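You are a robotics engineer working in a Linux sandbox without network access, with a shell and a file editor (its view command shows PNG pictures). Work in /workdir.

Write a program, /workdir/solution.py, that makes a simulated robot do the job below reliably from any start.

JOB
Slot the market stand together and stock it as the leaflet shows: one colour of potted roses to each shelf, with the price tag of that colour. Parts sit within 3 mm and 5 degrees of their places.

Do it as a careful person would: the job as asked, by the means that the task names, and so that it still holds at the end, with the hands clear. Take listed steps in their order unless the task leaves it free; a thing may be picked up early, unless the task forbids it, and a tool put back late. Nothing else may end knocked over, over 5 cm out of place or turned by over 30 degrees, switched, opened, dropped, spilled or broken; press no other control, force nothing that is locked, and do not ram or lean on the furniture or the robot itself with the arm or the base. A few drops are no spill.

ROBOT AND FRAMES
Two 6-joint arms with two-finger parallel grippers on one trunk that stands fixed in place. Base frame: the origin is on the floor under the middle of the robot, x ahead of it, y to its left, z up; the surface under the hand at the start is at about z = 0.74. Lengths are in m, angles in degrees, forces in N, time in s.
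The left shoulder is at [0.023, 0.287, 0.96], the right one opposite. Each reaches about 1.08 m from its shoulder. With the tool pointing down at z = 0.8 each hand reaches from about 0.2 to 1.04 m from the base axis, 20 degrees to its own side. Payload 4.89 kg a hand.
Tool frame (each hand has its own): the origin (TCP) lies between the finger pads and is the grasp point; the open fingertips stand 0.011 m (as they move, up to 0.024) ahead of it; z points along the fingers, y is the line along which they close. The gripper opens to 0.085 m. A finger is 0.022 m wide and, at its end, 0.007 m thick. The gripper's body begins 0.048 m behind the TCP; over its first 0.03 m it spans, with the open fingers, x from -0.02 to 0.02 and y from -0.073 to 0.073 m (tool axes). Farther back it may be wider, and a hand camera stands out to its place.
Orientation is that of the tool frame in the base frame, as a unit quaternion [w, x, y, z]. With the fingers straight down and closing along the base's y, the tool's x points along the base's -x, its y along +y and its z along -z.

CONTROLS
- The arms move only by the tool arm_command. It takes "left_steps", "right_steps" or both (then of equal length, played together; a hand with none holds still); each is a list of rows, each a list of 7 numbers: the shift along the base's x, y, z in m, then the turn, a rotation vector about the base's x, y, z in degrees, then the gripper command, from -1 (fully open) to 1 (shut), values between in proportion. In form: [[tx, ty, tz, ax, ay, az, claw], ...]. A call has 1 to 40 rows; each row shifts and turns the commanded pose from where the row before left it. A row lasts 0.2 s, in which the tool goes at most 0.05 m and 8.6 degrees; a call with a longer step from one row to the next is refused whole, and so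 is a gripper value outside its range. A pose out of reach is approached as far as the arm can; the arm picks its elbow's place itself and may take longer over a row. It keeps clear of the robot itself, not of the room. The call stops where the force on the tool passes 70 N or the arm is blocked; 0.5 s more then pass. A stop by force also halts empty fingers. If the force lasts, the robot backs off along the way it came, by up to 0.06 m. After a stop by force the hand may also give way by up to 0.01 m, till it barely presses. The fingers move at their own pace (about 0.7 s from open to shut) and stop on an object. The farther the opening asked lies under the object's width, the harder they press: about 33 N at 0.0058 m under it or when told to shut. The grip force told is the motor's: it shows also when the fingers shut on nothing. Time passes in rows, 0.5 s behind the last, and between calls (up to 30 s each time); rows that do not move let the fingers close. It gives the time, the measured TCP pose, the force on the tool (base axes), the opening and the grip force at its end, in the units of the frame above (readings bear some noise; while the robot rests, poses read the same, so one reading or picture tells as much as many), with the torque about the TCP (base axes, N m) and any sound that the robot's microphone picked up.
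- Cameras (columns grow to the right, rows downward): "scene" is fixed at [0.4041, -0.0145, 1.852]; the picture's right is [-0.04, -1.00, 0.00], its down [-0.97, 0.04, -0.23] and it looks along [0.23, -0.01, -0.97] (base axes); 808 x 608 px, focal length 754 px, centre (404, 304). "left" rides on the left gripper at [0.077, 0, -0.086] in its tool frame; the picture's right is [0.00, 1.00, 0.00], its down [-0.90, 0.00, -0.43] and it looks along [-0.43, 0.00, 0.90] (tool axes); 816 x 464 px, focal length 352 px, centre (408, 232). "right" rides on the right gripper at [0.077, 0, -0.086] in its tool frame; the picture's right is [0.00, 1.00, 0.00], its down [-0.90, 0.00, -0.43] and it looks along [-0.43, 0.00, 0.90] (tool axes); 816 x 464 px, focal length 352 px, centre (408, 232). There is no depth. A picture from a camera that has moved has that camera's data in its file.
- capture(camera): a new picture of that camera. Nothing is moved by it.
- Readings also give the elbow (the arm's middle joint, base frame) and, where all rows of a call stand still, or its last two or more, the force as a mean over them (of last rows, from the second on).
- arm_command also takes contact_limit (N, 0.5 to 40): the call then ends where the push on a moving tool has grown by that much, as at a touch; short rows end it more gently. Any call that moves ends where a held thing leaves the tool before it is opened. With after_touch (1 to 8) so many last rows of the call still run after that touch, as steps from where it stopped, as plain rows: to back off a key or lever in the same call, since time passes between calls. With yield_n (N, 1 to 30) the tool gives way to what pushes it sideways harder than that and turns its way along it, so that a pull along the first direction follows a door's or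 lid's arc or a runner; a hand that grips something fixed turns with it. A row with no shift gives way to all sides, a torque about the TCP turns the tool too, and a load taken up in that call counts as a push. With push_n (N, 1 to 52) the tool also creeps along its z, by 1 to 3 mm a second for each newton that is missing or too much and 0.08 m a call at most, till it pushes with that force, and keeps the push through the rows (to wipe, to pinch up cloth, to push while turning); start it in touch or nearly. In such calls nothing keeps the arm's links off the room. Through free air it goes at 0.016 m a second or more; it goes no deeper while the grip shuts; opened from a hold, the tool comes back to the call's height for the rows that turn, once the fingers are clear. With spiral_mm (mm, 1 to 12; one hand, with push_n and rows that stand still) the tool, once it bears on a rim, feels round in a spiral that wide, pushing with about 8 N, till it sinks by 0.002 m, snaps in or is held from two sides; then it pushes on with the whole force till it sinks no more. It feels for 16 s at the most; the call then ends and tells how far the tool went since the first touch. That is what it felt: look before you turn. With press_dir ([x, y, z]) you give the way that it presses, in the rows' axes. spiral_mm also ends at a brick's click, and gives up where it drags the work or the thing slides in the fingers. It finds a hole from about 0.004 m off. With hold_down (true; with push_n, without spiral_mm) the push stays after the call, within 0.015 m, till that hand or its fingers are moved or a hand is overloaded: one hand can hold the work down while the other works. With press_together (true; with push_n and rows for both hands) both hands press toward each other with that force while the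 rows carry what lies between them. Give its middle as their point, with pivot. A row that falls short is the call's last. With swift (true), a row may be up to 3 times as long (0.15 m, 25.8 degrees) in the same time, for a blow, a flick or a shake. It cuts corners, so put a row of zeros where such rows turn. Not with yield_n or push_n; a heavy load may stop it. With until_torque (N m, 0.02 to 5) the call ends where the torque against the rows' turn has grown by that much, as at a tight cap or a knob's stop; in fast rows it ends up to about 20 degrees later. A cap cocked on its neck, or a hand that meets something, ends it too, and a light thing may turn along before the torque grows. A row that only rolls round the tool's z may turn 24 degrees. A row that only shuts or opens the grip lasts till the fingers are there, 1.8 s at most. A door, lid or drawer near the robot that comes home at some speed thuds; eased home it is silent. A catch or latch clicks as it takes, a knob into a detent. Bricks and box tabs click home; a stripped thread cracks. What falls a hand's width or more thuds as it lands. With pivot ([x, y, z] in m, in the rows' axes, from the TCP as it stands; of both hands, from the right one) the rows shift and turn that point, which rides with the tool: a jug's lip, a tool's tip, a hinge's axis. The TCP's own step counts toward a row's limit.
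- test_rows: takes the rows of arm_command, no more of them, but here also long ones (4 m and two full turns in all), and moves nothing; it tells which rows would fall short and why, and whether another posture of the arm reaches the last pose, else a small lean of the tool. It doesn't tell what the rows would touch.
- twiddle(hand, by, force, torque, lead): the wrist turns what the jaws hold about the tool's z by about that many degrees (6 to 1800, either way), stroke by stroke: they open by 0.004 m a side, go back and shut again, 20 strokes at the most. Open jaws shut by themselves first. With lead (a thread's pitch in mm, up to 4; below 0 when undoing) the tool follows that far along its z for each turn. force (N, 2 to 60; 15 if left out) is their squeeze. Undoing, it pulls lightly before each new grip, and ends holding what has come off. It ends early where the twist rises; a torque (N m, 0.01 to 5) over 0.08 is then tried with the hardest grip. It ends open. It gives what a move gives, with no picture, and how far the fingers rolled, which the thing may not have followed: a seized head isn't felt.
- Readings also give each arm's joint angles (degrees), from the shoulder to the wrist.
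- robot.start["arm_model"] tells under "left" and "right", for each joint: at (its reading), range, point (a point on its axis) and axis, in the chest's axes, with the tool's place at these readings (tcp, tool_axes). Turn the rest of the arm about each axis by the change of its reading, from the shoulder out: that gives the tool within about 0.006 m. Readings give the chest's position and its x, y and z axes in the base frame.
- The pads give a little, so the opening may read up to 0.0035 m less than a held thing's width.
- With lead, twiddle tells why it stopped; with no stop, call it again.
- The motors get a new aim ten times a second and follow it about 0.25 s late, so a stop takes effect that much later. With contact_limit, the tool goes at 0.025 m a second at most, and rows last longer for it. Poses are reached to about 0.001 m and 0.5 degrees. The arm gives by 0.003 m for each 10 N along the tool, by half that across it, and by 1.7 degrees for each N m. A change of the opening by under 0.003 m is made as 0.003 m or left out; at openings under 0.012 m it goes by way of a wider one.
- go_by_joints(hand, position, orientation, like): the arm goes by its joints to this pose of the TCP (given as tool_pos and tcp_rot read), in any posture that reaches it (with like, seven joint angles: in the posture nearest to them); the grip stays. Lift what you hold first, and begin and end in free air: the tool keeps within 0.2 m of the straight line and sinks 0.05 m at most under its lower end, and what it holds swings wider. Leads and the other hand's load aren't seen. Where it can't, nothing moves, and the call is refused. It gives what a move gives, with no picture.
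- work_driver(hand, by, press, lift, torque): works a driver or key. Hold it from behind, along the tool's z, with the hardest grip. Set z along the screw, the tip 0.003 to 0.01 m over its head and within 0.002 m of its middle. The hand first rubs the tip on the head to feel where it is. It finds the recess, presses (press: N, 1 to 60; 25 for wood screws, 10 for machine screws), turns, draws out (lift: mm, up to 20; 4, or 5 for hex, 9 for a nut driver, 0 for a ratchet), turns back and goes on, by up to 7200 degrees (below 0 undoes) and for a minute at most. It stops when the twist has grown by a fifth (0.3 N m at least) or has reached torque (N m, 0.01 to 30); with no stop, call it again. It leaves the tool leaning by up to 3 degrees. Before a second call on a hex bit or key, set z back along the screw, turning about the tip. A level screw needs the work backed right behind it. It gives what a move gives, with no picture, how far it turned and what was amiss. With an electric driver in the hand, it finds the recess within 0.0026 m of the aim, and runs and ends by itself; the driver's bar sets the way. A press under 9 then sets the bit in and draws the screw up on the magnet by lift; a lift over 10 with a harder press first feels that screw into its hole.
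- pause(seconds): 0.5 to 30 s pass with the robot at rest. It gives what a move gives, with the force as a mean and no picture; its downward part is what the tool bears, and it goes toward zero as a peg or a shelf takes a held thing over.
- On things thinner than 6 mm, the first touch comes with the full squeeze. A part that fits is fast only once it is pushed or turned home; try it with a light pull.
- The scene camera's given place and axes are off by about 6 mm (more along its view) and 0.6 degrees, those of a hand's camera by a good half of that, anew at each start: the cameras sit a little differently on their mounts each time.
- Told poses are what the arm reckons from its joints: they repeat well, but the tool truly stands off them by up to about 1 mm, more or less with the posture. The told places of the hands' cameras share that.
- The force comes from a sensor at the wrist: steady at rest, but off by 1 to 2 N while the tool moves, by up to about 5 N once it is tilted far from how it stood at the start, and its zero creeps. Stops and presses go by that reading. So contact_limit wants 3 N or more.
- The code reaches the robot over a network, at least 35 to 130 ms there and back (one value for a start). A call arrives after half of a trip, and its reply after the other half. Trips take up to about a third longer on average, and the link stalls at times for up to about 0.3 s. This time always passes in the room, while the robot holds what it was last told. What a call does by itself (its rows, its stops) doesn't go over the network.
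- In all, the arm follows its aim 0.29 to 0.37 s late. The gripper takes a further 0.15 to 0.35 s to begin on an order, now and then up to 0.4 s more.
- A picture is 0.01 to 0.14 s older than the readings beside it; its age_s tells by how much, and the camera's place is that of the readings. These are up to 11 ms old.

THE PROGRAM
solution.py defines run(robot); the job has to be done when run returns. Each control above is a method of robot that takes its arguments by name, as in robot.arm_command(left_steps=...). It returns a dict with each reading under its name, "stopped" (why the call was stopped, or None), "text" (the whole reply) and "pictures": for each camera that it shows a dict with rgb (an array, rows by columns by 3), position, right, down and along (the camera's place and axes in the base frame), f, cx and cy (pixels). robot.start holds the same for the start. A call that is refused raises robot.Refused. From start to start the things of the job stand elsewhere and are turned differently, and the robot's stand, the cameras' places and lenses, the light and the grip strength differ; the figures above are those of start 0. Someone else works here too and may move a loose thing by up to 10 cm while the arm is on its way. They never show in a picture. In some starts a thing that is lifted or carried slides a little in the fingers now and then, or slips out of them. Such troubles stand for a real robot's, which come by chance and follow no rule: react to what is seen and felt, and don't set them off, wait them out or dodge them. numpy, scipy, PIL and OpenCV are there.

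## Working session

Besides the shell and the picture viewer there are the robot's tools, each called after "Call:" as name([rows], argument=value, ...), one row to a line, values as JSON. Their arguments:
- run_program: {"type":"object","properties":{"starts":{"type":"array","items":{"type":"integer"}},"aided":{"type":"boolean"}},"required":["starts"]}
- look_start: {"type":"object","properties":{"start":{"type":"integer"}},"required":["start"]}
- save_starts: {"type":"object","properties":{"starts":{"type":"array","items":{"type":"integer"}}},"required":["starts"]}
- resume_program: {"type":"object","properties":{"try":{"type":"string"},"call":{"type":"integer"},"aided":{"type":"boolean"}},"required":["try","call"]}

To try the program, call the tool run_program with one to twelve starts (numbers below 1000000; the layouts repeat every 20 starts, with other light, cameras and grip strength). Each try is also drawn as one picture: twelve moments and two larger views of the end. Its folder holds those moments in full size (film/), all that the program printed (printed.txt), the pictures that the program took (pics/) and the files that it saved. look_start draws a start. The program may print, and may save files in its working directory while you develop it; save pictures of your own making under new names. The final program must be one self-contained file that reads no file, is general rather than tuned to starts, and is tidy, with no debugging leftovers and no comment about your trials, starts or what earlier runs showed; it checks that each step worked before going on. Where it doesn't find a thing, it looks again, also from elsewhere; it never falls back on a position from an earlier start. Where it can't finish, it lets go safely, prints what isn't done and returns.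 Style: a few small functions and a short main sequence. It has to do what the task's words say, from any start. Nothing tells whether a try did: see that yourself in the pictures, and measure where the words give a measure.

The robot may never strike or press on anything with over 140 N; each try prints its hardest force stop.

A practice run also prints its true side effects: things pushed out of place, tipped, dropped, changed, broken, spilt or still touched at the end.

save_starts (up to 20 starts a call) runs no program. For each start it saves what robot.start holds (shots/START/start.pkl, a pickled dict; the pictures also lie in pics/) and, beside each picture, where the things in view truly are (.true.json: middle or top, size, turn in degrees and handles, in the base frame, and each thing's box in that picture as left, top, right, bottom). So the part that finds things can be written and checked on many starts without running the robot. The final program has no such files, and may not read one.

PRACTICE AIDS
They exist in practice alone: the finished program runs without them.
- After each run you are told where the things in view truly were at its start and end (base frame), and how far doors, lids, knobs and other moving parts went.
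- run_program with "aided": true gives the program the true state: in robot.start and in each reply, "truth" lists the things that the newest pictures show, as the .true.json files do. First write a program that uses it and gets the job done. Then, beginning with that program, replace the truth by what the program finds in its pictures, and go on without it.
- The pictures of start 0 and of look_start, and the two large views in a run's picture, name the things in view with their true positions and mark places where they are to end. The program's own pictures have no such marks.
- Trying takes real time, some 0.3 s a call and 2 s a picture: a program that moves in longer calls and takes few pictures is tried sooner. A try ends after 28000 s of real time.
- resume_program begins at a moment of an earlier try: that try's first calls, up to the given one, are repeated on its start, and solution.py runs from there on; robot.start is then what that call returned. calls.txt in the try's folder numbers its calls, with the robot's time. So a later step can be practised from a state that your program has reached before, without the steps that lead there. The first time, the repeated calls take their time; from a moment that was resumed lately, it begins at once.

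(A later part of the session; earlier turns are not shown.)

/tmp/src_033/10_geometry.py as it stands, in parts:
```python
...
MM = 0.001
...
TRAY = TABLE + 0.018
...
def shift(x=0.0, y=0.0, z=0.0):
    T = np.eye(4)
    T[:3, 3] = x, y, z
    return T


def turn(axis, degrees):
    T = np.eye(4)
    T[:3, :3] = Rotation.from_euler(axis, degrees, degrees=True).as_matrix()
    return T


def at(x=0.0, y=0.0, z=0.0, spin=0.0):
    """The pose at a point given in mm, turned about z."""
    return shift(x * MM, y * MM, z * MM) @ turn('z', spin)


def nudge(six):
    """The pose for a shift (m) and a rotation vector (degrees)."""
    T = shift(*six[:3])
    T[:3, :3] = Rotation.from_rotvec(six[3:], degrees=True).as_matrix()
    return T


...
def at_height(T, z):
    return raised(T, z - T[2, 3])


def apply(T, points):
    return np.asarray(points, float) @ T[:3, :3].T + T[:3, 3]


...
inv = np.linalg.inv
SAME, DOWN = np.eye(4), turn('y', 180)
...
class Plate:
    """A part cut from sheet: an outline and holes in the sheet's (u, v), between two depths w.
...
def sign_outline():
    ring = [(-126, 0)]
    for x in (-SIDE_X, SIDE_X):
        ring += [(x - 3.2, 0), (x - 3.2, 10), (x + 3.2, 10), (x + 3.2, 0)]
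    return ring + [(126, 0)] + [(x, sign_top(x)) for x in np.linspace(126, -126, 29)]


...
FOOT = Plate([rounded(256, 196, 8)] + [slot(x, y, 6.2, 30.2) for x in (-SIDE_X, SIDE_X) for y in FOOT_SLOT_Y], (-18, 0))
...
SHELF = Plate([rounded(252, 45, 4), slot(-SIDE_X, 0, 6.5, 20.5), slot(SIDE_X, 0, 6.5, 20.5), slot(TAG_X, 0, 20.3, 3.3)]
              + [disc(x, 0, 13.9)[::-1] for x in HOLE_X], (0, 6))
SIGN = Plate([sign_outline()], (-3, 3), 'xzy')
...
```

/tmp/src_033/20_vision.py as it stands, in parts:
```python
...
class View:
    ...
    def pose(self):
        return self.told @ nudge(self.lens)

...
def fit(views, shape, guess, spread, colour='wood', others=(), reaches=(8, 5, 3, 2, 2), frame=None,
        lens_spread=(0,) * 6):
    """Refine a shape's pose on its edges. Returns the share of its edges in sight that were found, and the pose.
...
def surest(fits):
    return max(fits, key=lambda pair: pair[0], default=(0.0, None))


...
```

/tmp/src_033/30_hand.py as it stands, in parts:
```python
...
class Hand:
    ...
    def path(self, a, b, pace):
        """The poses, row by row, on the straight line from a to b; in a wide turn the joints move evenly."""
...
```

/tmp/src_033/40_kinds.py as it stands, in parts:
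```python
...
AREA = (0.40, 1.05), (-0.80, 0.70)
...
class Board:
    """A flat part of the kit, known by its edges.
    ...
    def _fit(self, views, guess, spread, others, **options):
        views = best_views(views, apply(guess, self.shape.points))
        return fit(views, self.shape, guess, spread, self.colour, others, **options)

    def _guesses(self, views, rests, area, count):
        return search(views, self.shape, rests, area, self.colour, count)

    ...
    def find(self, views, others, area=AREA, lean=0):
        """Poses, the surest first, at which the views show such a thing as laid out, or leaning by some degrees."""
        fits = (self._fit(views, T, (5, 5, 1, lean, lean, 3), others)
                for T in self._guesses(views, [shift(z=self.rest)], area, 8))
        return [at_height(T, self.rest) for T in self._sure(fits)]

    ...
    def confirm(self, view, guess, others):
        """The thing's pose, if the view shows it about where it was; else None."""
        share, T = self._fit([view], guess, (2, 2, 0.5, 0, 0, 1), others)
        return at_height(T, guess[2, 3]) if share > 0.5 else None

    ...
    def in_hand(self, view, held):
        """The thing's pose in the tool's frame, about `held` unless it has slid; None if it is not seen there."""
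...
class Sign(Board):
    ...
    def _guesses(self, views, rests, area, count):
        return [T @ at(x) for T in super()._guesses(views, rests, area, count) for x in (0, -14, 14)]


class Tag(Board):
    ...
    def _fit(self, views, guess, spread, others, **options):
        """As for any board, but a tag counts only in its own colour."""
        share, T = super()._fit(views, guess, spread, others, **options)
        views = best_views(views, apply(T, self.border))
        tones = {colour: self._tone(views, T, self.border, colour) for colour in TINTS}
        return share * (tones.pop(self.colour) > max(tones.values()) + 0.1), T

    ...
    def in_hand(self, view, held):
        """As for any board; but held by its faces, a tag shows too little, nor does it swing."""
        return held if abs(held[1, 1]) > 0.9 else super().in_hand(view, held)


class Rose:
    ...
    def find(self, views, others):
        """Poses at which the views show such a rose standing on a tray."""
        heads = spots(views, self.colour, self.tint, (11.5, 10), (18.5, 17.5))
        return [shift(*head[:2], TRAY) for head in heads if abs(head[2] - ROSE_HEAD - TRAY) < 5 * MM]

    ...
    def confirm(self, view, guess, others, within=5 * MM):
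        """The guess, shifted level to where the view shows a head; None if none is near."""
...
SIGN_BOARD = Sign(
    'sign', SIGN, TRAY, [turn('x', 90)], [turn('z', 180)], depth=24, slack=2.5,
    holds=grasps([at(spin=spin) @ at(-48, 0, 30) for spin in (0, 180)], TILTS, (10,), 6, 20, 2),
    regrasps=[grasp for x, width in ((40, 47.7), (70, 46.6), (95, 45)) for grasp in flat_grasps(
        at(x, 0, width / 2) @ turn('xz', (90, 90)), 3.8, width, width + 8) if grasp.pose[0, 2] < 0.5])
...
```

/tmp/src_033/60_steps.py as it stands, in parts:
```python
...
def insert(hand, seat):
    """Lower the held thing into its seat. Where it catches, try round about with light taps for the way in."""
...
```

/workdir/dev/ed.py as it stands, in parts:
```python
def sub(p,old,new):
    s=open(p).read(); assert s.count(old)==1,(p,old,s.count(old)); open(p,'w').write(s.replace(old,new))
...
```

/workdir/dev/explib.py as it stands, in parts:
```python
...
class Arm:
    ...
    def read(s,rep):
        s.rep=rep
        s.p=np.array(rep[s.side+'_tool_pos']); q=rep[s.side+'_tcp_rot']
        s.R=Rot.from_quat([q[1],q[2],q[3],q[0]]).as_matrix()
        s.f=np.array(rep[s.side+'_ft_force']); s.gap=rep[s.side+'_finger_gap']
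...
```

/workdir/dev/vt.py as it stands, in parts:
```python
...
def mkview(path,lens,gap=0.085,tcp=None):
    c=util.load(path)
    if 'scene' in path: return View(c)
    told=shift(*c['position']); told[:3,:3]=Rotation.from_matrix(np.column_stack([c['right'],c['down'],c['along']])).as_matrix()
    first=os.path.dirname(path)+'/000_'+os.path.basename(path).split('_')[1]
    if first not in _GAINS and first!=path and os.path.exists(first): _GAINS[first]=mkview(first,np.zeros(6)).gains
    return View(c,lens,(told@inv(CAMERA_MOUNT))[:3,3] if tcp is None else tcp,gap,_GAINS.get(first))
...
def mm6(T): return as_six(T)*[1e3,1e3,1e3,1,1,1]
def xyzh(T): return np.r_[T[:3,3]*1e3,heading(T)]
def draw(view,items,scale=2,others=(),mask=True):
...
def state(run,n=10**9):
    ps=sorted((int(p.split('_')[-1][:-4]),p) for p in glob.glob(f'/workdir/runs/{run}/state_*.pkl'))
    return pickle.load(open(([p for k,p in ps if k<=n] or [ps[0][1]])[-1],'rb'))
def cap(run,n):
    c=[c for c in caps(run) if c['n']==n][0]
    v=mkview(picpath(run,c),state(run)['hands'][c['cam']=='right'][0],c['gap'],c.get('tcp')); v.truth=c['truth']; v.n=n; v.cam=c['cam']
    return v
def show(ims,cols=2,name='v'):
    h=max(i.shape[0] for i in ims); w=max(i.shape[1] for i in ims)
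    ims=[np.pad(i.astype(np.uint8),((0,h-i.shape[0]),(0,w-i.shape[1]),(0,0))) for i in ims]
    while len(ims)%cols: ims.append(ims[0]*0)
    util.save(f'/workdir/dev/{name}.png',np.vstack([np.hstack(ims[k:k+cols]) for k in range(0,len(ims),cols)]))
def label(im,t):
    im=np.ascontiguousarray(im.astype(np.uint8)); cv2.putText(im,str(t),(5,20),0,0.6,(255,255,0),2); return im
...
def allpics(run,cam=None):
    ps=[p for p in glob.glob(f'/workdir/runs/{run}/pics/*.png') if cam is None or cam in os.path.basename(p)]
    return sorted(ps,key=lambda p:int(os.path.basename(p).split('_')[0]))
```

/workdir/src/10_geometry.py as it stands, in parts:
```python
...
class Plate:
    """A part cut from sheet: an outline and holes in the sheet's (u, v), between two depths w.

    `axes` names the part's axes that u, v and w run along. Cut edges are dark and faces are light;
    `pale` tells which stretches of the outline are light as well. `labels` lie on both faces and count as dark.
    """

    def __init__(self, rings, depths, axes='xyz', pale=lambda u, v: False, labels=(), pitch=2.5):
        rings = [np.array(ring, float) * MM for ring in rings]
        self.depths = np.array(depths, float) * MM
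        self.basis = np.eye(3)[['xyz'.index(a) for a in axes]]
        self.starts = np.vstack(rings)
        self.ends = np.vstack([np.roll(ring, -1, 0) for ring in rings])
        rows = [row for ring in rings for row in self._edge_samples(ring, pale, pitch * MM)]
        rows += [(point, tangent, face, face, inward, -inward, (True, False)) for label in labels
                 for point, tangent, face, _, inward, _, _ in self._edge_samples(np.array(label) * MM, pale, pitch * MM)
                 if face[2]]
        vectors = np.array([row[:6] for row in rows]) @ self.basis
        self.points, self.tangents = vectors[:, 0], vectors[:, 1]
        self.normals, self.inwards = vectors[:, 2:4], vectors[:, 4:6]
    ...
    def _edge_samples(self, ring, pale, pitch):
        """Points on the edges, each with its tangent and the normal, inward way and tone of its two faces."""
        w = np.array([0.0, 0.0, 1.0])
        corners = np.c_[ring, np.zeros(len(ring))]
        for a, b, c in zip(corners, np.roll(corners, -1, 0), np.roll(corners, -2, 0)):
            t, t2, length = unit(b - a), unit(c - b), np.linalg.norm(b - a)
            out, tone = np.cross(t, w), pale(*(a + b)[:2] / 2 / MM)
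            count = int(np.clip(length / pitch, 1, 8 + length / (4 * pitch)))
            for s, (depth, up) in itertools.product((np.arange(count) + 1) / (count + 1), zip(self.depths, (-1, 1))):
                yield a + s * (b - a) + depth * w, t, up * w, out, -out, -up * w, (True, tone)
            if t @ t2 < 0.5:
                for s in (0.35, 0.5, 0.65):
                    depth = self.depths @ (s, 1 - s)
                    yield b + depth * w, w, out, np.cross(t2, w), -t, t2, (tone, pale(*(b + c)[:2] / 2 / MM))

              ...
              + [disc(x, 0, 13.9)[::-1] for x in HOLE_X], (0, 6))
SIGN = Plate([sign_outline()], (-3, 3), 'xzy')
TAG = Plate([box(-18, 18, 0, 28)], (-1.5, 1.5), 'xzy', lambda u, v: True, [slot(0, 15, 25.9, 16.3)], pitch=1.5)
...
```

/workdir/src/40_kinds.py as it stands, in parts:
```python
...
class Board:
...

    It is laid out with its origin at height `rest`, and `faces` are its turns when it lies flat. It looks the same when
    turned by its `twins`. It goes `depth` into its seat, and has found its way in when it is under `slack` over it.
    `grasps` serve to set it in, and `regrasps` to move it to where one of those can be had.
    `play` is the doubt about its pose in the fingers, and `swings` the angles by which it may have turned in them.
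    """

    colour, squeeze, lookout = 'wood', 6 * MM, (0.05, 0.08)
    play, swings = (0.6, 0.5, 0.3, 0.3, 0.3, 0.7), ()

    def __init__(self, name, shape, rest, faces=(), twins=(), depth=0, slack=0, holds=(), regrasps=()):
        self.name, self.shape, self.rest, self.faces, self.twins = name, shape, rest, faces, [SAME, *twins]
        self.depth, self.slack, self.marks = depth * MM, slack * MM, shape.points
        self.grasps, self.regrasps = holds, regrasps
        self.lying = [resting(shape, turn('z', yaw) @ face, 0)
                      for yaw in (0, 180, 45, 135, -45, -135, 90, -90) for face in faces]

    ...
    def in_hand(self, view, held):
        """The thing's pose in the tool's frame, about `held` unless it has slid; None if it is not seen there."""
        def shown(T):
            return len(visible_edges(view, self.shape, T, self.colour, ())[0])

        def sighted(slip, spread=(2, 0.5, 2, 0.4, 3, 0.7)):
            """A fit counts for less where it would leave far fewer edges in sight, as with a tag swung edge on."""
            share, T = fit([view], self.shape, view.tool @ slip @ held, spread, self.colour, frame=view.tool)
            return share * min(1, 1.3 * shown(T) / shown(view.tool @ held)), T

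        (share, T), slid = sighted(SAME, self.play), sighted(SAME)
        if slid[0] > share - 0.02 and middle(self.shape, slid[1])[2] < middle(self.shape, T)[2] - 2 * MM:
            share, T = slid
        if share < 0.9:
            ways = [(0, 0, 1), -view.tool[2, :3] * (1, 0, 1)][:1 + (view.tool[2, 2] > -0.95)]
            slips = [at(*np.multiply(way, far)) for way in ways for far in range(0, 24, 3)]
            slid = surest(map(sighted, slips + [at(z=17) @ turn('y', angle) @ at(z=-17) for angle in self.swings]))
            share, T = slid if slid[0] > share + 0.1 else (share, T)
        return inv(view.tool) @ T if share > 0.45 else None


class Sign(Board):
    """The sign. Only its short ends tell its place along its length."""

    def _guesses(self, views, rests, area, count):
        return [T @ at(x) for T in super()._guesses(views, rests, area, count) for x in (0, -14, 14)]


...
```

View /workdir/dev/v.png

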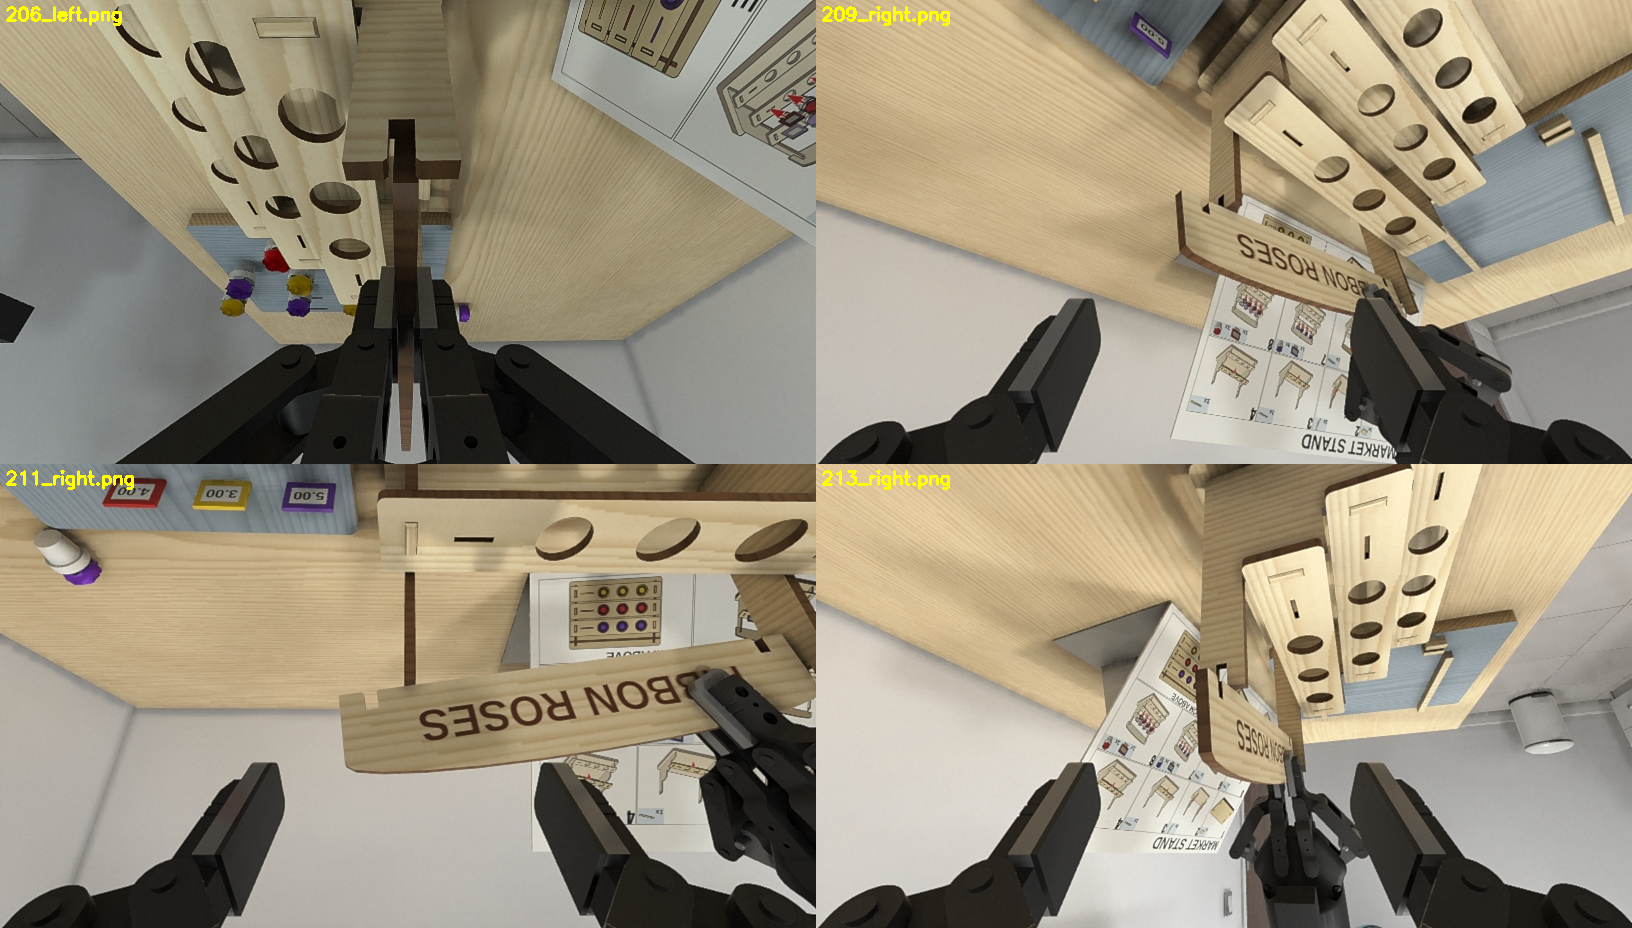

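```bash
cd /workdir && cat > dev/t71.py <<'E'
exec(open('/workdir/dev/vt.py').read())
run='034_start218'
ps=allpics(run,'left'); pr=allpics(run,'right')
lens=np.array([-0.31e-3,-0.33e-3,-5.15e-3,-0.3,0.3,0.01]); lensR=np.array([-1.61e-3,-1.99e-3,3.07e-3,-0.21,0.34,-0.01])
views=[mkview(p,lens) for p in ps[1:7]]
vr=[mkview(p,lensR) for p in pr[1:22]]
for p,v in zip(ps[1:7]+pr[1:22],views+vr): print(os.path.basename(p),mm6(v.tool@DOWN).round())
foot=shift(0.7642,-0.1243,TRAY)@turn('z',-89.9)
oth=[(FOOT,foot)]+[(SHELF,at(*p)) for p in ([730.77, 269.99, 770.  ,  -2.73],[727.26, 197.49, 770.  ,  -2.83],[724.06, 124.27, 770.  ,  -2.75])]
show([label(v.rgb.copy(),os.path.basename(p)) for p,v in zip(ps[1:7],views)])
E
python dev/t71.py
```

```text
003_left.png [ 559.  241. 1080.   -0.   10.    0.]
006_left.png [ 769.  200. 1078.   -0.   10.    0.]
008_left.png [ 732. -126.  960.    0.   -0.    0.]
011_left.png [729. -91. 899.  -6. -14. -45.]
013_left.png [ 766. -116.  915.    0.    0. -100.]
016_left.png [ 668. -126.  902.   -0.  -25.   -0.]
020_right.png [ 560. -240. 1080.   -0.   10.    0.]
022_right.png [ 719. -361. 1081.   -0.   10.    0.]
024_right.png [ 769. -201. 1081.   -0.   10.    0.]
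027_right.png [ 733. -125.  962.   -0.    0.    0.]
029_right.png [ 729. -159.  901.    6.  -14.   45.]
032_right.png [ 764. -134.  917.   -0.   -0.  100.]
035_right.png [ 669. -124.  905.    0.  -25.    0.]
037_right.png [ 751. -106.  913.   -3.   -4.  -55.]
042_right.png [ 900. -544.  962.    0.   -0.    0.]
045_right.png [ 877. -597.  931.    6.  -14.   44.]
047_right.png [ 931. -553.  916.    0.    0.  100.]
050_right.png [ 772. -543.  955.    0.  -25.    0.]
052_right.png [ 916. -525.  913.   -3.   -5.  -55.]
055_right.png [ 560. -240. 1080.   -0.   10.    0.]
057_right.png [ 720. -361. 1081.   -0.   10.    0.]
059_right.png [ 771. -201. 1081.   -0.   10.    0.]
062_right.png [ 540. -421. 1081.    0.   10.    0.]
064_right.png [ 741. -520. 1081.    0.   10.    0.]
066_right.png [ 600. -550. 1081.    0.   10.    0.]
069_right.png [ 661.  -50. 1081.   -0.   10.    0.]
072_right.png [ 768. -521.  923.   -0.    0.   -1.]
```

View /workdir/dev/v.png

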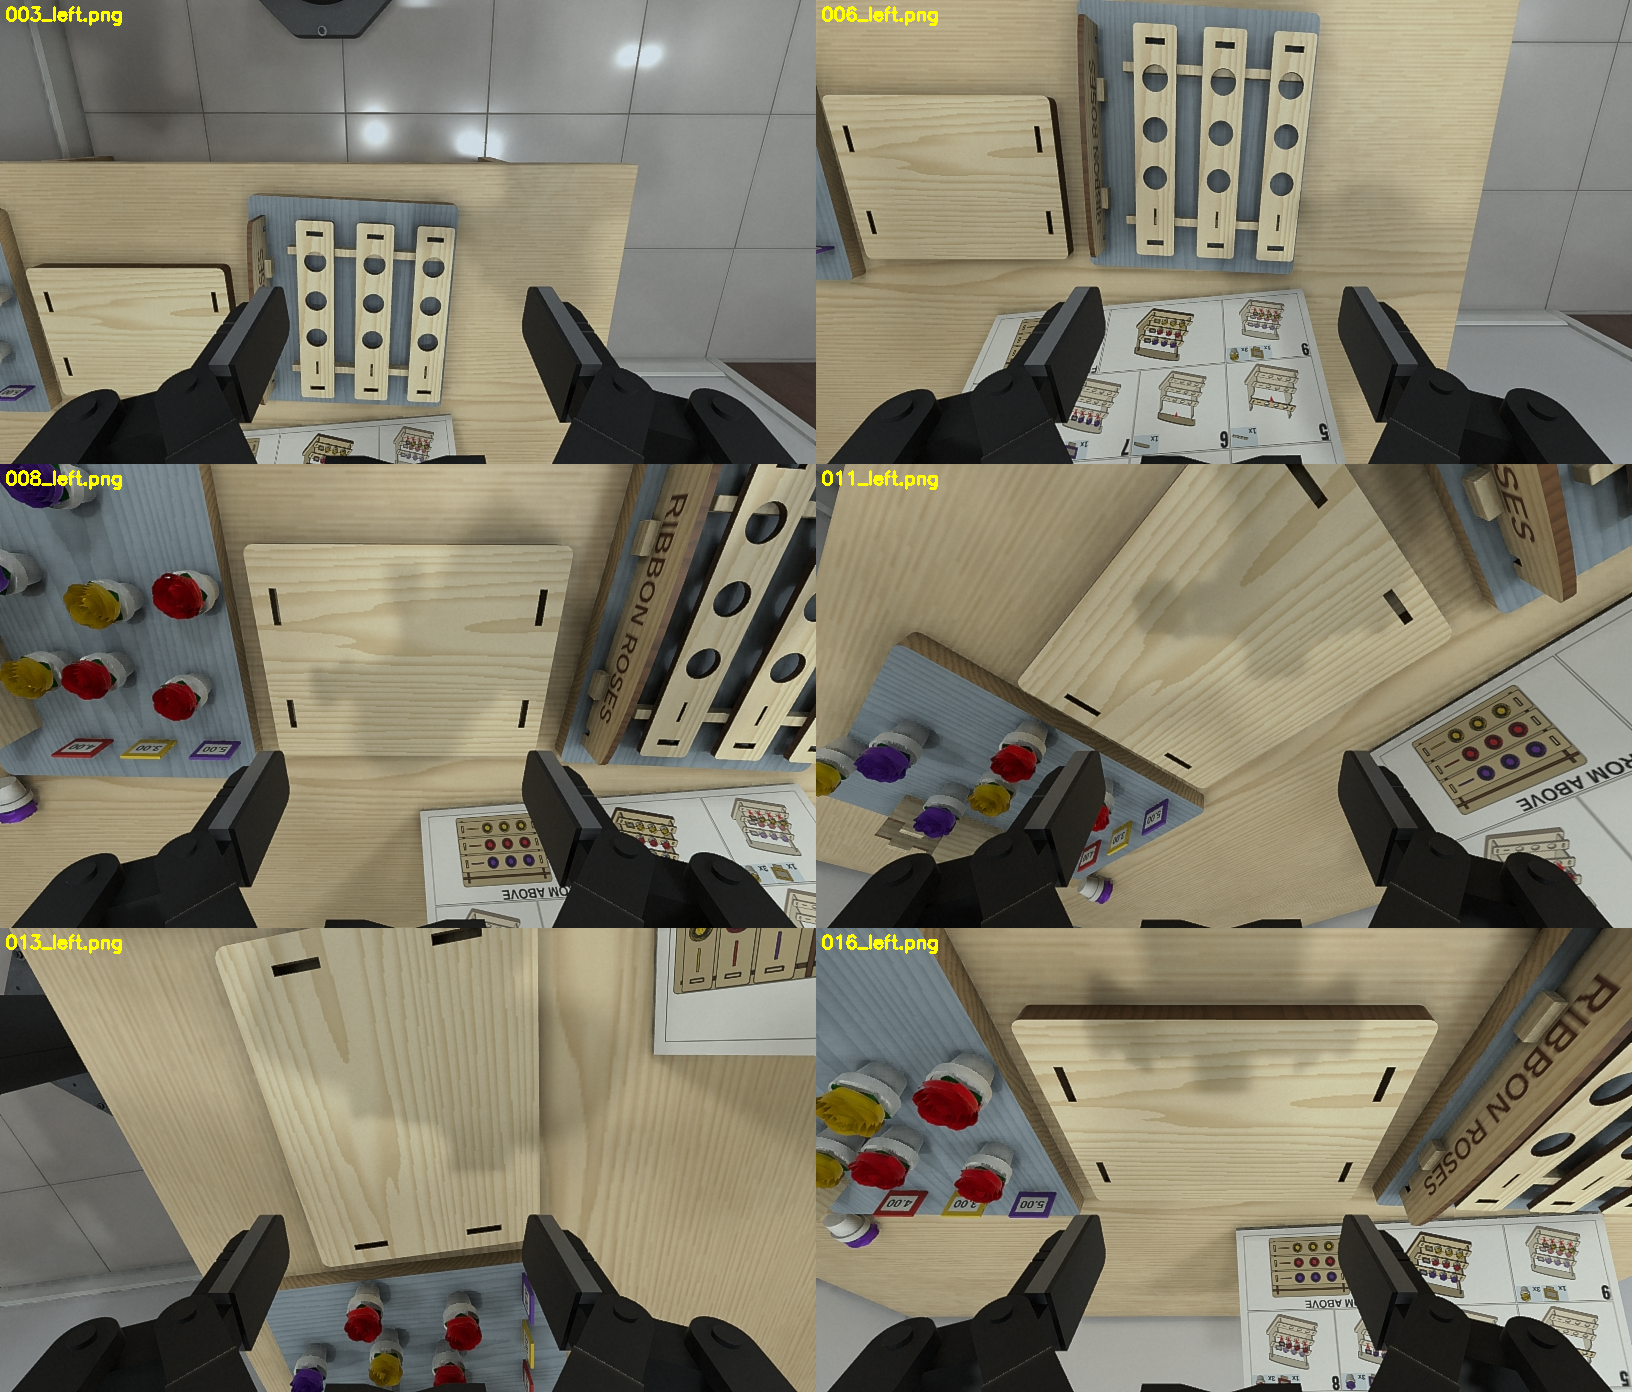

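```bash
cd /workdir && cat > dev/t71.py <<'E'
exec(open('/workdir/dev/vt.py').read())
run='034_start218'
ps=allpics(run,'left'); pr=allpics(run,'right')
lens=np.array([-0.31e-3,-0.33e-3,-5.15e-3,-0.3,0.3,0.01]); lensR=np.array([-1.61e-3,-1.99e-3,3.07e-3,-0.21,0.34,-0.01])
views=[mkview(p,lens) for p in ps[1:7]]
vr=[mkview(p,lensR) for p in pr[1:22]]
foot=shift(0.7642,-0.1243,TRAY)@turn('z',-89.9)
oth=[(FOOT,foot)]+[(SHELF,at(*p)) for p in ([730.77, 269.99, 770.  ,  -2.73],[727.26, 197.49, 770.  ,  -2.83],[724.06, 124.27, 770.  ,  -2.75])]
for name,allv in (('A',vr[13:16]),('B',vr[16:20])):
  for T in SIGN_BOARD._guesses(allv,[shift(z=TRAY)],AREA,8):
    s,F=SIGN_BOARD._fit(allv,T,(5,5,1,0,0,3),oth)
    if s>0.45: print(name,'%.2f'%s,xyzh(T),xyzh(F))
  signs=SIGN_BOARD.find(allv,oth)
for dx in range(-30,31,6):
    s,F=SIGN_BOARD._fit(views+vr[:8],at(721+dx,56-dx*0.048,758,-2.75),(5,5,1,0,0,3),oth); print('calib views',dx,'%.2f'%s,xyzh(F))
v=mkview(f'/workdir/runs/{run}/pics/197_left.png',lens,0.02)
print('tool',mm6(v.tool))
w=mkview(f'/workdir/runs/{run}/pics/202_left.png',lens,0.006)
G=[g for g in SIGN_BOARD.grasps if abs(mm6(g.pose@DOWN)[4]+30)<1][0]
guess=at_height(v.tool@at(z=60)@inv(G.pose),TRAY); print('believed',xyzh(guess),mm6(guess))
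guess=at(*xyzh(guess))
seen=SIGN_BOARD.confirm(v,guess,[]); print(xyzh(seen))
for dx in range(-20,21,4):
    s,T=SIGN_BOARD._fit([v],guess@at(dx),(2,2,0.5,0,0,1),[]); print(dx,'%.2f'%s,xyzh(T))
ims=[draw(v,[(SIGN,seen)],2)[:,600:1100]]
held=SIGN_BOARD.in_hand(w,inv(G.pose)); print(mm6(G.pose@held))
ims.append(draw(w,[(SIGN,w.tool@held)],2)[:,600:1100])
for dx in range(-20,21,4):
    s,T=fit([w],SIGN,w.tool@inv(G.pose)@at(dx),(2,0.5,2,0.4,3,0.7),frame=w.tool); print(dx,'%.2f'%s,mm6(G.pose@inv(w.tool)@T))
show(ims)
E
python dev/t71.py
```

```text
B 0.46 [692.01  88.43 758.    -1.77] [693.01  88.46 758.96  -2.53]
B 0.67 [703.    58.   758.   177.34] [701.94  56.82 759.74 177.65]
B 0.83 [716.98  57.35 758.   177.34] [720.74  56.15 759.28 177.2 ]
B 0.56 [689.02  58.65 758.   177.34] [683.63  57.4  760.23 178.  ]
calib views -30 0.41 [701.97  57.86 758.37  -3.15]
calib views -24 0.44 [708.6   57.53 758.56  -2.9 ]
calib views -18 0.42 [709.    57.51 758.61  -2.83]
calib views -12 0.42 [710.4   57.44 758.56  -2.8 ]
calib views -6 0.65 [720.96  56.89 758.49  -2.81]
calib views 0 0.63 [721.    56.89 758.48  -2.81]
calib views 6 0.64 [720.99  56.89 758.48  -2.81]
calib views 12 0.47 [727.42  56.4  757.94  -2.72]
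calib views 18 0.44 [733.83  56.01 757.69  -2.67]
calib views 24 0.43 [740.18  55.53 757.14  -2.54]
calib views 30 0.36 [754.68  54.9  757.06  -2.23]
tool [616.3   61.48 851.63   2.92 149.97  -0.72]
believed [701.4   58.26 758.    -2.22] [701.4   58.26 758.     0.04  -0.    -2.22]
[702.04  57.49 758.    -2.68]
-20 0.72 [681.65  58.46 758.04  -2.65]
-16 0.71 [685.6   58.28 758.04  -2.67]
-12 0.73 [688.22  58.16 757.99  -2.67]
-8 0.74 [693.62  57.89 758.03  -2.68]
-4 0.76 [697.57  57.71 758.04  -2.69]
0 0.79 [702.04  57.49 758.08  -2.68]
4 0.79 [706.52  57.28 758.11  -2.67]
8 0.87 [710.94  57.08 758.16  -2.67]
12 0.87 [714.44  56.92 758.16  -2.69]
16 0.86 [719.89  56.69 758.21  -2.74]
20 0.86 [720.16  56.68 758.06  -2.74]
[ 3.03  0.61 -1.35 -0.68 -2.19  0.88]
-20 0.58 [-15.65  -0.05   1.36  -0.19  -5.98   0.32]
-16 0.48 [-11.46  -0.19   1.88  -0.06  -5.78   0.16]
-12 0.40 [-8.   -0.11  1.98 -0.11 -5.28  0.23]
-8 0.38 [-3.96  0.09  2.44 -0.19 -5.32  0.37]
-4 0.47 [ 2.23  0.54  5.11 -0.77 -7.32  0.82]
0 0.56 [ 2.4   0.88  1.02 -0.66 -2.78  1.03]
4 0.58 [ 5.16  0.7   0.11 -0.59 -1.82  0.88]
8 0.61 [ 9.38  0.52  0.65 -0.48 -2.14  0.69]
12 0.68 [13.38  0.32  0.99 -0.29 -1.5   0.49]
16 0.88 [18.12  0.1   1.8   0.06 -1.31  0.24]
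20 0.94 [18.24  0.04 -1.09  0.04  0.63  0.21]
```

View /workdir/dev/v.png

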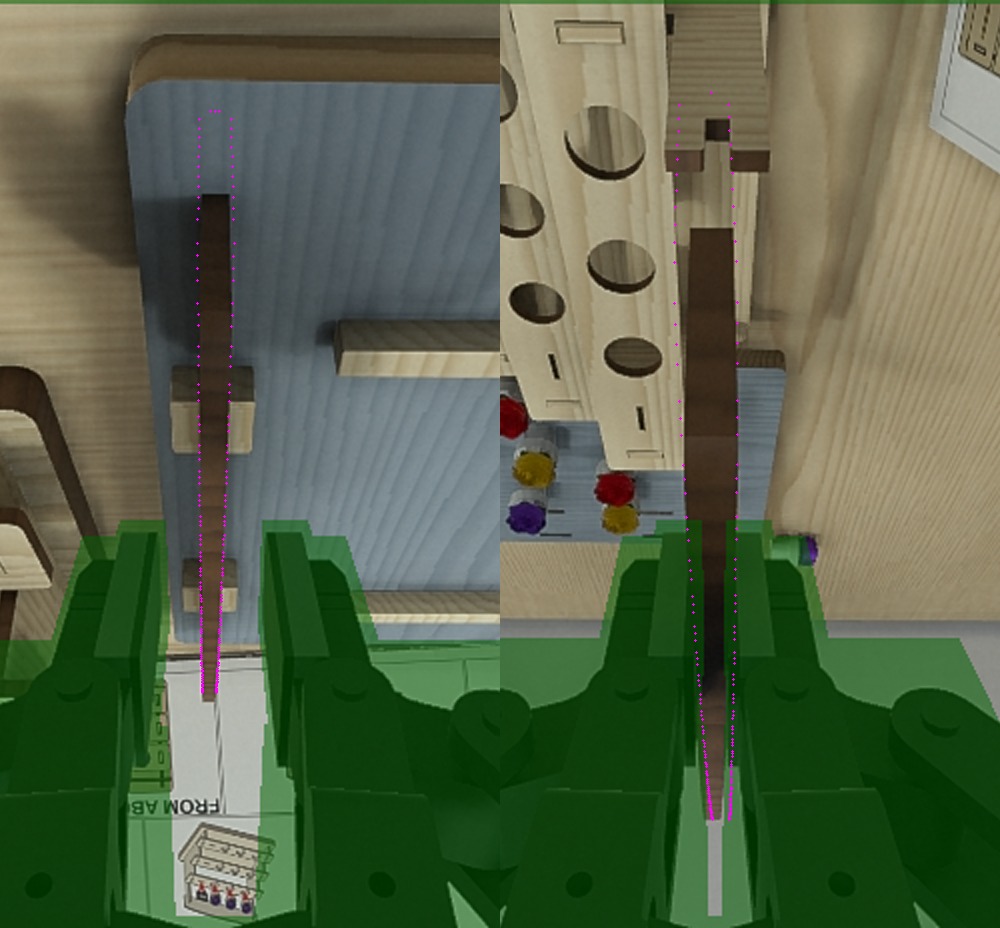

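```bash
cd /workdir; ls runs | cut -d_ -f1 | sort | uniq -c | tr '\n' ' '; echo; for b in 020 021 022 023 025 027 028 029 030 031 032 033; do echo -n "$b: "; ls runs/${b}_*/caps.pkl 2>/dev/null | wc -l; done; nproc; free -g; df -h . | tail -1; grep -n "sign" runs/023_start*/log.txt | grep "confirm\|in_hand\|over_seat" | cut -c1-140 | head -40
```

```text
      1 002       1 003       6 004       1 005       1 006       1 007       1 008       1 009       1 010       1 011       1 012       1 013       6 014       1 015      12 016      12 017       1 018       1 019      12 020      12 021      12 022      12 023       1 024      12 025      12 026      12 033      12 034       1 035 
020: 12
021: 12
022: 12
023: 12
025: 12
027: 0
028: 0
029: 0
030: 0
031: 0
032: 0
033: 12
2
               total        used        free      shared  buff/cache   available
Mem:               3           0           3           0           0           3
Swap:              0           0           0
/dev/vda        252G   11G   71G  13% /
runs/023_start41/log.txt:145:[141 307]   confirm sign q0.75 [-0.3  1.   0.   0.   0.   0. ]
runs/023_start41/log.txt:149:[145 315]   in_hand sign [-0.2  0.4 -0.   0.   0.1  0.1]
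runs/023_start41/log.txt:157:[151 330]   over_seat sign [ 0.1  0.2  0.7 -0.2 -0.1  0.1] miss 1.0
runs/023_start51/log.txt:179:[166 366]   confirm sign q0.84 [-0.5 -0.3  0.   0.   0.   0. ]
runs/023_start51/log.txt:183:[170 377]   in_hand sign [-0.1 -0.2  0.1  0.   0.2  0. ]
runs/023_start51/log.txt:195:[180 397]   over_seat sign [-0.4  0.  -0.2 -0.  -0.  -0. ] miss 0.5
runs/023_start66/log.txt:125:[127 263]   confirm sign q0.77 [0.3 0.1 0.  0.  0.  0.1]
runs/023_start66/log.txt:129:[131 273]   in_hand sign [-0.7  0.  -0.1  0.  -0.   0.1]
runs/023_start66/log.txt:137:[137 288]   over_seat sign [-0.5 -0.   0.2  0.2  0.2  0.1] miss 0.8
runs/023_start76/log.txt:124:[125 260]   confirm sign q0.90 [0.1 0.  0.  0.  0.  0.2]
runs/023_start76/log.txt:128:[129 271]   in_hand sign [ 0.3 -0.4  0.1 -0.2  0.   0. ]
runs/023_start76/log.txt:141:[140 295]   over_seat sign [-0.  -0.2 -0.2  0.3  0.2  0. ] miss 0.8
runs/023_start82/log.txt:125:[126 271]   confirm sign q0.74 [0.1 0.1 0.  0.  0.  0. ]
runs/023_start82/log.txt:129:[130 279]   in_hand sign [ 0.2  0.1 -0.   0.1 -0.   0. ]
runs/023_start82/log.txt:139:[138 296]   over_seat sign [-0.5 -0.1  0.3 -0.   0.   0. ] miss 0.6
runs/023_start84/log.txt:125:[127 263]   confirm sign q0.79 [-0.1 -0.1  0.   0.   0.  -0. ]
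runs/023_start84/log.txt:129:[131 270]   in_hand sign [ 0.1 -0.1  0.  -0.   0.   0.1]
runs/023_start84/log.txt:139:[139 286]   over_seat sign [-0.4 -0.2  0.3  0.1  0.1 -0.1] miss 0.7
runs/023_start85/log.txt:144:[148 308]   confirm sign q0.70 [-0.5 -0.6  0.   0.   0.   0. ]
runs/023_start85/log.txt:148:[152 318]   in_hand sign [ 0.2 -0.2  0.  -0.   0.   0.2]
runs/023_start85/log.txt:156:[158 334]   over_seat sign [ 0.2 -0.   0.   0.2 -0.1 -0.1] miss 0.5
runs/023_start93/log.txt:121:[121 263]   confirm sign q0.83 [ 0.6 -0.2  0.   0.   0.  -0. ]
runs/023_start93/log.txt:125:[125 273]   in_hand sign [-0.  -0.3 -0.  -0.   0.1  0.1]
runs/023_start93/log.txt:133:[131 288]   over_seat sign [ 0.2  0.2 -0.4  0.  -0.1 -0.1] miss 0.7
runs/023_start94/log.txt:119:[118 245]   confirm sign q0.78 [-0.  -0.   0.   0.   0.   0.1]
runs/023_start94/log.txt:123:[122 254]   in_hand sign [ 0.2 -0.5  0.  -0.   0.   0.1]
runs/023_start94/log.txt:132:[129 271]   over_seat sign [ 0.1 -0.   0.8  0.3 -0.1 -0.1] miss 1.2
runs/023_start95/log.txt:124:[123 245]   confirm sign q0.67 [-0.6 -0.2  0.   0.   0.   0. ]
runs/023_start95/log.txt:128:[127 255]   in_hand sign [ 0.1 -0.3  0.  -0.   0.   0. ]
runs/023_start95/log.txt:137:[134 271]   over_seat sign [ 0.2 -0.2 -0.2  0.1 -0.2  0. ] miss 0.6
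runs/023_start97/log.txt:131:[133 275]   confirm sign q0.77 [-3.  -0.2  0.   0.   0.  -0.1]
runs/023_start97/log.txt:135:[137 285]   in_hand sign [ 0.1  0.1  0.   0.  -0.   0.1]
runs/023_start97/log.txt:143:[143 301]   over_seat sign [ 0.3 -0.   0.2  0.5 -0.2 -0.1] miss 0.8
runs/023_start98/log.txt:116:[113 245]   confirm sign q0.87 [0.5 0.1 0.  0.  0.  0. ]
runs/023_start98/log.txt:120:[117 256]   in_hand sign [ 0.2  0.1 -0.   0.   0.   0. ]
runs/023_start98/log.txt:128:[123 270]   over_seat sign [ 0.1  0.  -0.2  0.2 -0.1 -0. ] miss 0.4
```

```bash
cd /workdir && cat dev/ed.py && python - <<'E'
import sys; sys.path.insert(0,'/workdir/dev')
from ed import *
sub(G,"""    `pale` tells which stretches of the outline are light as well. `labels` lie on both faces and count as dark.
    \"\"\"

    def __init__(self, rings, depths, axes='xyz', pale=lambda u, v: False, labels=(), pitch=2.5):
        rings = [np.array(ring, float) * MM for ring in rings]
        self.depths = np.array(depths, float) * MM
""","""    `pale` tells which stretches of the outline are light as well. `labels` lie on both faces and count as dark.
    Edges are sampled every `pitch` mm or so, and each corner `across` times through the sheet.
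    \"\"\"

    def __init__(self, rings, depths, axes='xyz', pale=lambda u, v: False, labels=(), pitch=2.5, across=3):
        rings = [np.array(ring, float) * MM for ring in rings]
        self.depths, self.across = np.array(depths, float) * MM, across
""")
sub(G,"for s in (0.35, 0.5, 0.65):","for s in np.linspace(0.35, 0.65, self.across):")
sub(G,"SIGN = Plate([sign_outline()], (-3, 3), 'xzy')","SIGN = Plate([sign_outline()], (-3, 3), 'xzy', across=10)")
sub(K,'''    """The sign. Only its short ends tell its place along its length."""

    def _guesses(self, views, rests, area, count):
        return [T @ at(x) for T in super()._guesses(views, rests, area, count) for x in (0, -14, 14)]
''','''    """The sign. Only its short ends tell its place along its length, so a fair fit is also tried farther along."""

    shifts = [at(x) for x in range(-35, 36, 7) if x]

    def _fit(self, views, guess, spread, others, **options):
        share, T = super()._fit(views, guess, spread, others, **options)
        shifted = surest(Board._fit(self, views, T @ S, spread, others, **options) for S in self.shifts if share > 0.35)
        return shifted if shifted[0] > share + 0.02 else (share, T)
''')
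sub(K,"play, swings = (0.6, 0.5, 0.3, 0.3, 0.3, 0.7), ()","play, swings, shifts = (0.6, 0.5, 0.3, 0.3, 0.3, 0.7), (), ()")
sub(K,"""            slid = surest(map(sighted, slips + [at(z=17) @ turn('y', angle) @ at(z=-17) for angle in self.swings]))
""","""            slips += [at(z=17) @ turn('y', angle) @ at(z=-17) for angle in self.swings]
            slid = surest(map(sighted, slips + [held @ S @ inv(held) for S in self.shifts]))
""")
E
cat > dev/t72.py <<'E'
# sign regression: confirm / in_hand / over_seat from guesses that are off along its length
exec(open('/workdir/dev/vt.py').read())
import re
part=int(sys.argv[1]); 
runs=[os.path.basename(r) for b in ('021','022','023','025','033') for r in sorted(glob.glob(f'/workdir/runs/{b}_*'))][part::2]
for run in runs:
    L=open(f'/workdir/runs/{run}/log.txt').read().split('\n')
    c=[l for l in L if 'confirm sign' in l]; h=[l for l in L if 'in_hand sign' in l]; o=[l for l in L if 'over_seat sign' in l]
    if not c: continue
    num=lambda l:int(l[1:].split()[0]); vec=lambda l:np.array([float(x) for x in re.findall(r'\[([^\[\]]*)\]',l)[1].split()])
    st=state(run,num(c[0])); guess=st['loose']['sign'][0]; v=cap(run,num(c[0]))
    T0=guess@nudge(vec(c[0])/[1e3,1e3,1e3,1,1,1])
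    out=[]
    for dx in (0,-5,5,-11,11,-19,19,-27,27):
        T=SIGN_BOARD.confirm(v,T0@at(dx),[]); out.append(np.nan if T is None else mm6(inv(T0)@T)[0])
    s=run[3:]+' C '+str(np.round(out,1))
    G,tw=min(((g,tw) for g in SIGN_BOARD.grasps for tw in SIGN_BOARD.twins),key=lambda p:np.abs(mm6(inv(v.tool)@guess@p[1]@p[0].pose@at(z=-60))).max())
    if h and num(h[0])-num(c[0])<=5 and 'None' not in h[0]:
        w=cap(run,num(h[0])); out=[]
        for dx in (0,-5,5,-11,11,-19,19):
            T=SIGN_BOARD.in_hand(w,inv(G.pose)@at(dx)); out.append(np.nan if T is None else np.linalg.norm(apply(G.pose@T,(-110,0,0))*0+apply(G.pose@T,np.array([[-0.11,0,0],[0.11,0,0]]))-np.array([[-0.11,0,0],[0.11,0,0]]),axis=1).max()*1e3)
        s+=' H '+str(np.round(out,1))+' tilt %.0f'%mm6(G.pose@DOWN)[4]
    print(s,flush=True)
E
(python dev/t72.py 0 > /tmp/a0 2>&1 & python dev/t72.py 1 > /tmp/a1 2>&1; wait); cat /tmp/a0 /tmp/a1
```

```text
def sub(p,old,new):
    s=open(p).read(); assert s.count(old)==1,(p,old,s.count(old)); open(p,'w').write(s.replace(old,new))
G,V,H,K,R,S=['/workdir/src/'+n for n in ('10_geometry.py','20_vision.py','30_hand.py','40_kinds.py','50_room.py','60_steps.py')]
_start12 C [ 0.   0.   4.5  0.1  3.4  0.  -0.  -0.  -0. ] H [0.6 5.3 3.3 1.4 1.5 0.9 3.3] tilt -30
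_start42 C [1.3 1.3 1.4 1.4 3.8 1.3 3.4 3.4 1.3] H [1.2 1.3 3.  1.6 2.5 1.2 1.9] tilt -0
_start63 C [-0.1 -0.1 -0.1 -0.  -0.1 -0.1 -0.1 -0.1 -0.1] H [ 5.8  5.2  8.4  3.9 14.4 11.3  8.6] tilt -15
_start41 C [ 0.  0.  0.  0. -0.  0.  0. -0.  0.] H [ 0.6  3.6  6.8  2.6 11.5  3.6  6.8] tilt -0
_start66 C [-0.  -1.  -0.9 -1.  -1.  -0.9 -1.  -1.  -1. ] H [0.5 0.8 0.8 1.  1.7 0.8 0.9] tilt -0
_start82 C [-0.   0.1 -0.  -0.1 -0.1 -0.  -0.  -0.  -0.1] H [0.3 0.6 0.8 0.6 0.6 0.6 2.7] tilt -0
_start85 C [ -0.   -0.   -0.1 -11.    3.    0.   -0.   -0.   -0. ] H [ 0.6 31.5  4.9 10.9  3.8 18.9 15.3] tilt -0
_start94 C [ -0.   -0.   -0.    3.1  -0.   -0.   -0.  -24.5  -0. ] H [ 0.8 10.4  3.5  3.4  3.5  3.5  3.6] tilt -0
_start97 C [-0.  -0.  -0.1 -0.  -0.  -0.1 -0.  -0.  -0.1] H [ 0.7  4.9  7.6  3.7  6.3 18.9  2.4] tilt -0
_start100 C [-0.  -0.  -0.  -0.  -0.  18.5 -0.  -0.  -0. ] H [ 1.  37.9  2.1 10.9  3.7 51.4  2.1] tilt -0
_start103 C [-0.  -0.1  0.  -0.  -0.1 -0.1 -0.1 -0.1 -0. ] H [0.8 1.5 1.5 1.6 1.5 1.5 1.5] tilt -15
_start108 C [0.  4.1 4.4 0.  2.8 0.  0.  0.  0. ] H [0.3 2.5 0.4 1.6 3.2 2.6 0.4] tilt -0
_start110 C [0.  0.1 0.  3.  0.  0.1 0.1 0.1 0. ] H [ 0.4  2.5  7.9  6.   8.7 45.2  7.9] tilt -0
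_start112 C [-0.  -0.1  1.9 -0.  -0.1 -0.1 -0.   0.  -0. ] H [0.7 1.4 9.1 1.6 9.6 1.4 1.9] tilt -30
_start118 C [ 0.1  0.1  2.7 -0.   0.1  0.1 -0.   0.1 -0. ] H [ 1.2 13.8  8.1 14.2 15.8 12.7  1.8] tilt -30
_start1008 C [-0.3 -4.  -0.3  3.5 -0.3 -0.2 -0.3 -0.2 -0.3]
_start1032 C [-0.  -0.1 -0.1 -0.1 -0.  -0.1 -0.1 -0.1 -0.1]
_start1037 C [-0.1 -0.1 -3.  -0.  -0.1 -0.1 -0.1 -0.1 -0.1]
_start1066 C [ -0.   -0.   -0.1 -24.8  -0.   -0.  -18.2  -0.   -0.1]
_start1079 C [ 0. -0. -0. -0. -0. -0. -0. -0. -0.]
_start201 C [-0.1 -0.1 -0.1 -0.1 -0.1 -0.1 17.8 -0.1 24.3] H [0.6 1.1 8.2 5.7 6.7 1.1 8.2] tilt -0
_start68 C [-0.1  0.  -0.1 24.2 24.3 -0.2 -0.1 -0.  24.9] H [ 0.2  4.9 28.4 10.9  9.5 20.7  1.9] tilt -0
_start60 C [-33.2 -17.2 -17.9 -31.1 -17.9 -32.1 -17.9 -33.1 -11.2] H [34.2 25.5 29.3 11.1 11.6 19.  16.3] tilt -0
_start66 C [-38.5 -38.6 -38.4 -38.4 -25.3 -38.5  12.9 -38.6 -12.4] H [17.4 40.4 24.4 32.7 19.3 19.2 18.9] tilt -0
_start68 C [  0.    0.1   0.  -24.3 -18.2   0.1 -18.1 -18.5   0. ] H [ 0.4  8.3 17.6 10.8  9.4 18.8  1.8] tilt -0
_start51 C [-0.  -3.4 -2.2 -0.1  0.   0.  -2.1 -0.  -0.1] H [0.5 1.9 3.3 1.9 2.7 1.9 0.9] tilt -30
_start76 C [-0.  -0.   2.4 -0.   1.  -0.  -0.1 -0.  -0.1] H [1.3 1.3 1.3 1.3 1.3 1.3 1.3] tilt -30
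_start84 C [0.  0.1 0.1 0.1 0.1 0.1 0.1 0.  0. ] H [0.7 1.  1.2 1.  1.1 1.  1. ] tilt -0
_start93 C [-0.  -0.  -0.1  0.  -0.  -0.  -0.  -0.1 -0. ] H [ 0.3 17.1  6.5  4.2  5.1 17.2  6.6] tilt -15
_start95 C [ 0.  -0.   0.  -3.   0.   0.  -2.1  0.   0. ] H [ 0.8 18.1  9.9 10.9  9.5 18.9  0.7] tilt -0
_start98 C [ 0.1 -2.9 -2.6 -2.4 -0.   0.  -0.1 -0.1 -0. ] H [ 0.3  2.5  4.9  2.7 12.   1.8  4.9] tilt -30
_start101 C [-0.   8.4 -0.  -0.  -0.  -0.  -0.  -0.  -0. ] H [0.2 0.4 4.  1.9 1.4 0.4 4.1] tilt -0
_start107 C [-0. -0. -0. -0. -0. -0. -0. -0. -0.] H [ 0.3 31.4  4.9 10.9 22.7 18.9  4.3] tilt -0
_start109 C [-0.  -0.1  2.  -0.1 -0.1 -0.1 -0.1 -0.  -0. ] H [ 0.5 18.6 29.8 48.5 29.2 18.6 29.8] tilt -0
_start111 C [1.1 1.3 1.3 1.1 1.2 1.2 1.2 1.2 1.2] H [ 0.9  4.5  7.5 13.  14.2  7.6 15.4] tilt -30
_start113 C [-0.   0.   0.   0.  -0.1 -0.  -0.  -0.  -0.1] H [ 0.2  2.3  0.5 12.1 13.3  2.3  0.5] tilt -15
_start119 C [ 0.   0.  -0.   0.  24.8  0.  -0.   0.   0. ] H [ 0.5  5.1  4.5 10.9  3.6 18.9  4.5] tilt -0
_start1010 C [ 0.   0.  -0.   3.9 -0.  -0.1 17.3  0.1 -0.1]
_start1035 C [-0.   0.1 -0.   3.7  0.   0.   5.1 -0.   4.6]
_start1044 C [-0.  -0.   3.4 -0.  -0.  -0.  -0.  -0.  -0. ]
_start1074 C [-0.   0.   0.1 16.   0.1  0.   0.   0.  -0. ]
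_start1089 C [-0.  -0.1 -0.  -0.  -0.  -0.1 -0.  -0.  -0. ]
_start209 C [-0.  -0.1 -0.  -0.  -0.  -0.  -0.  -0.  -0. ]
```

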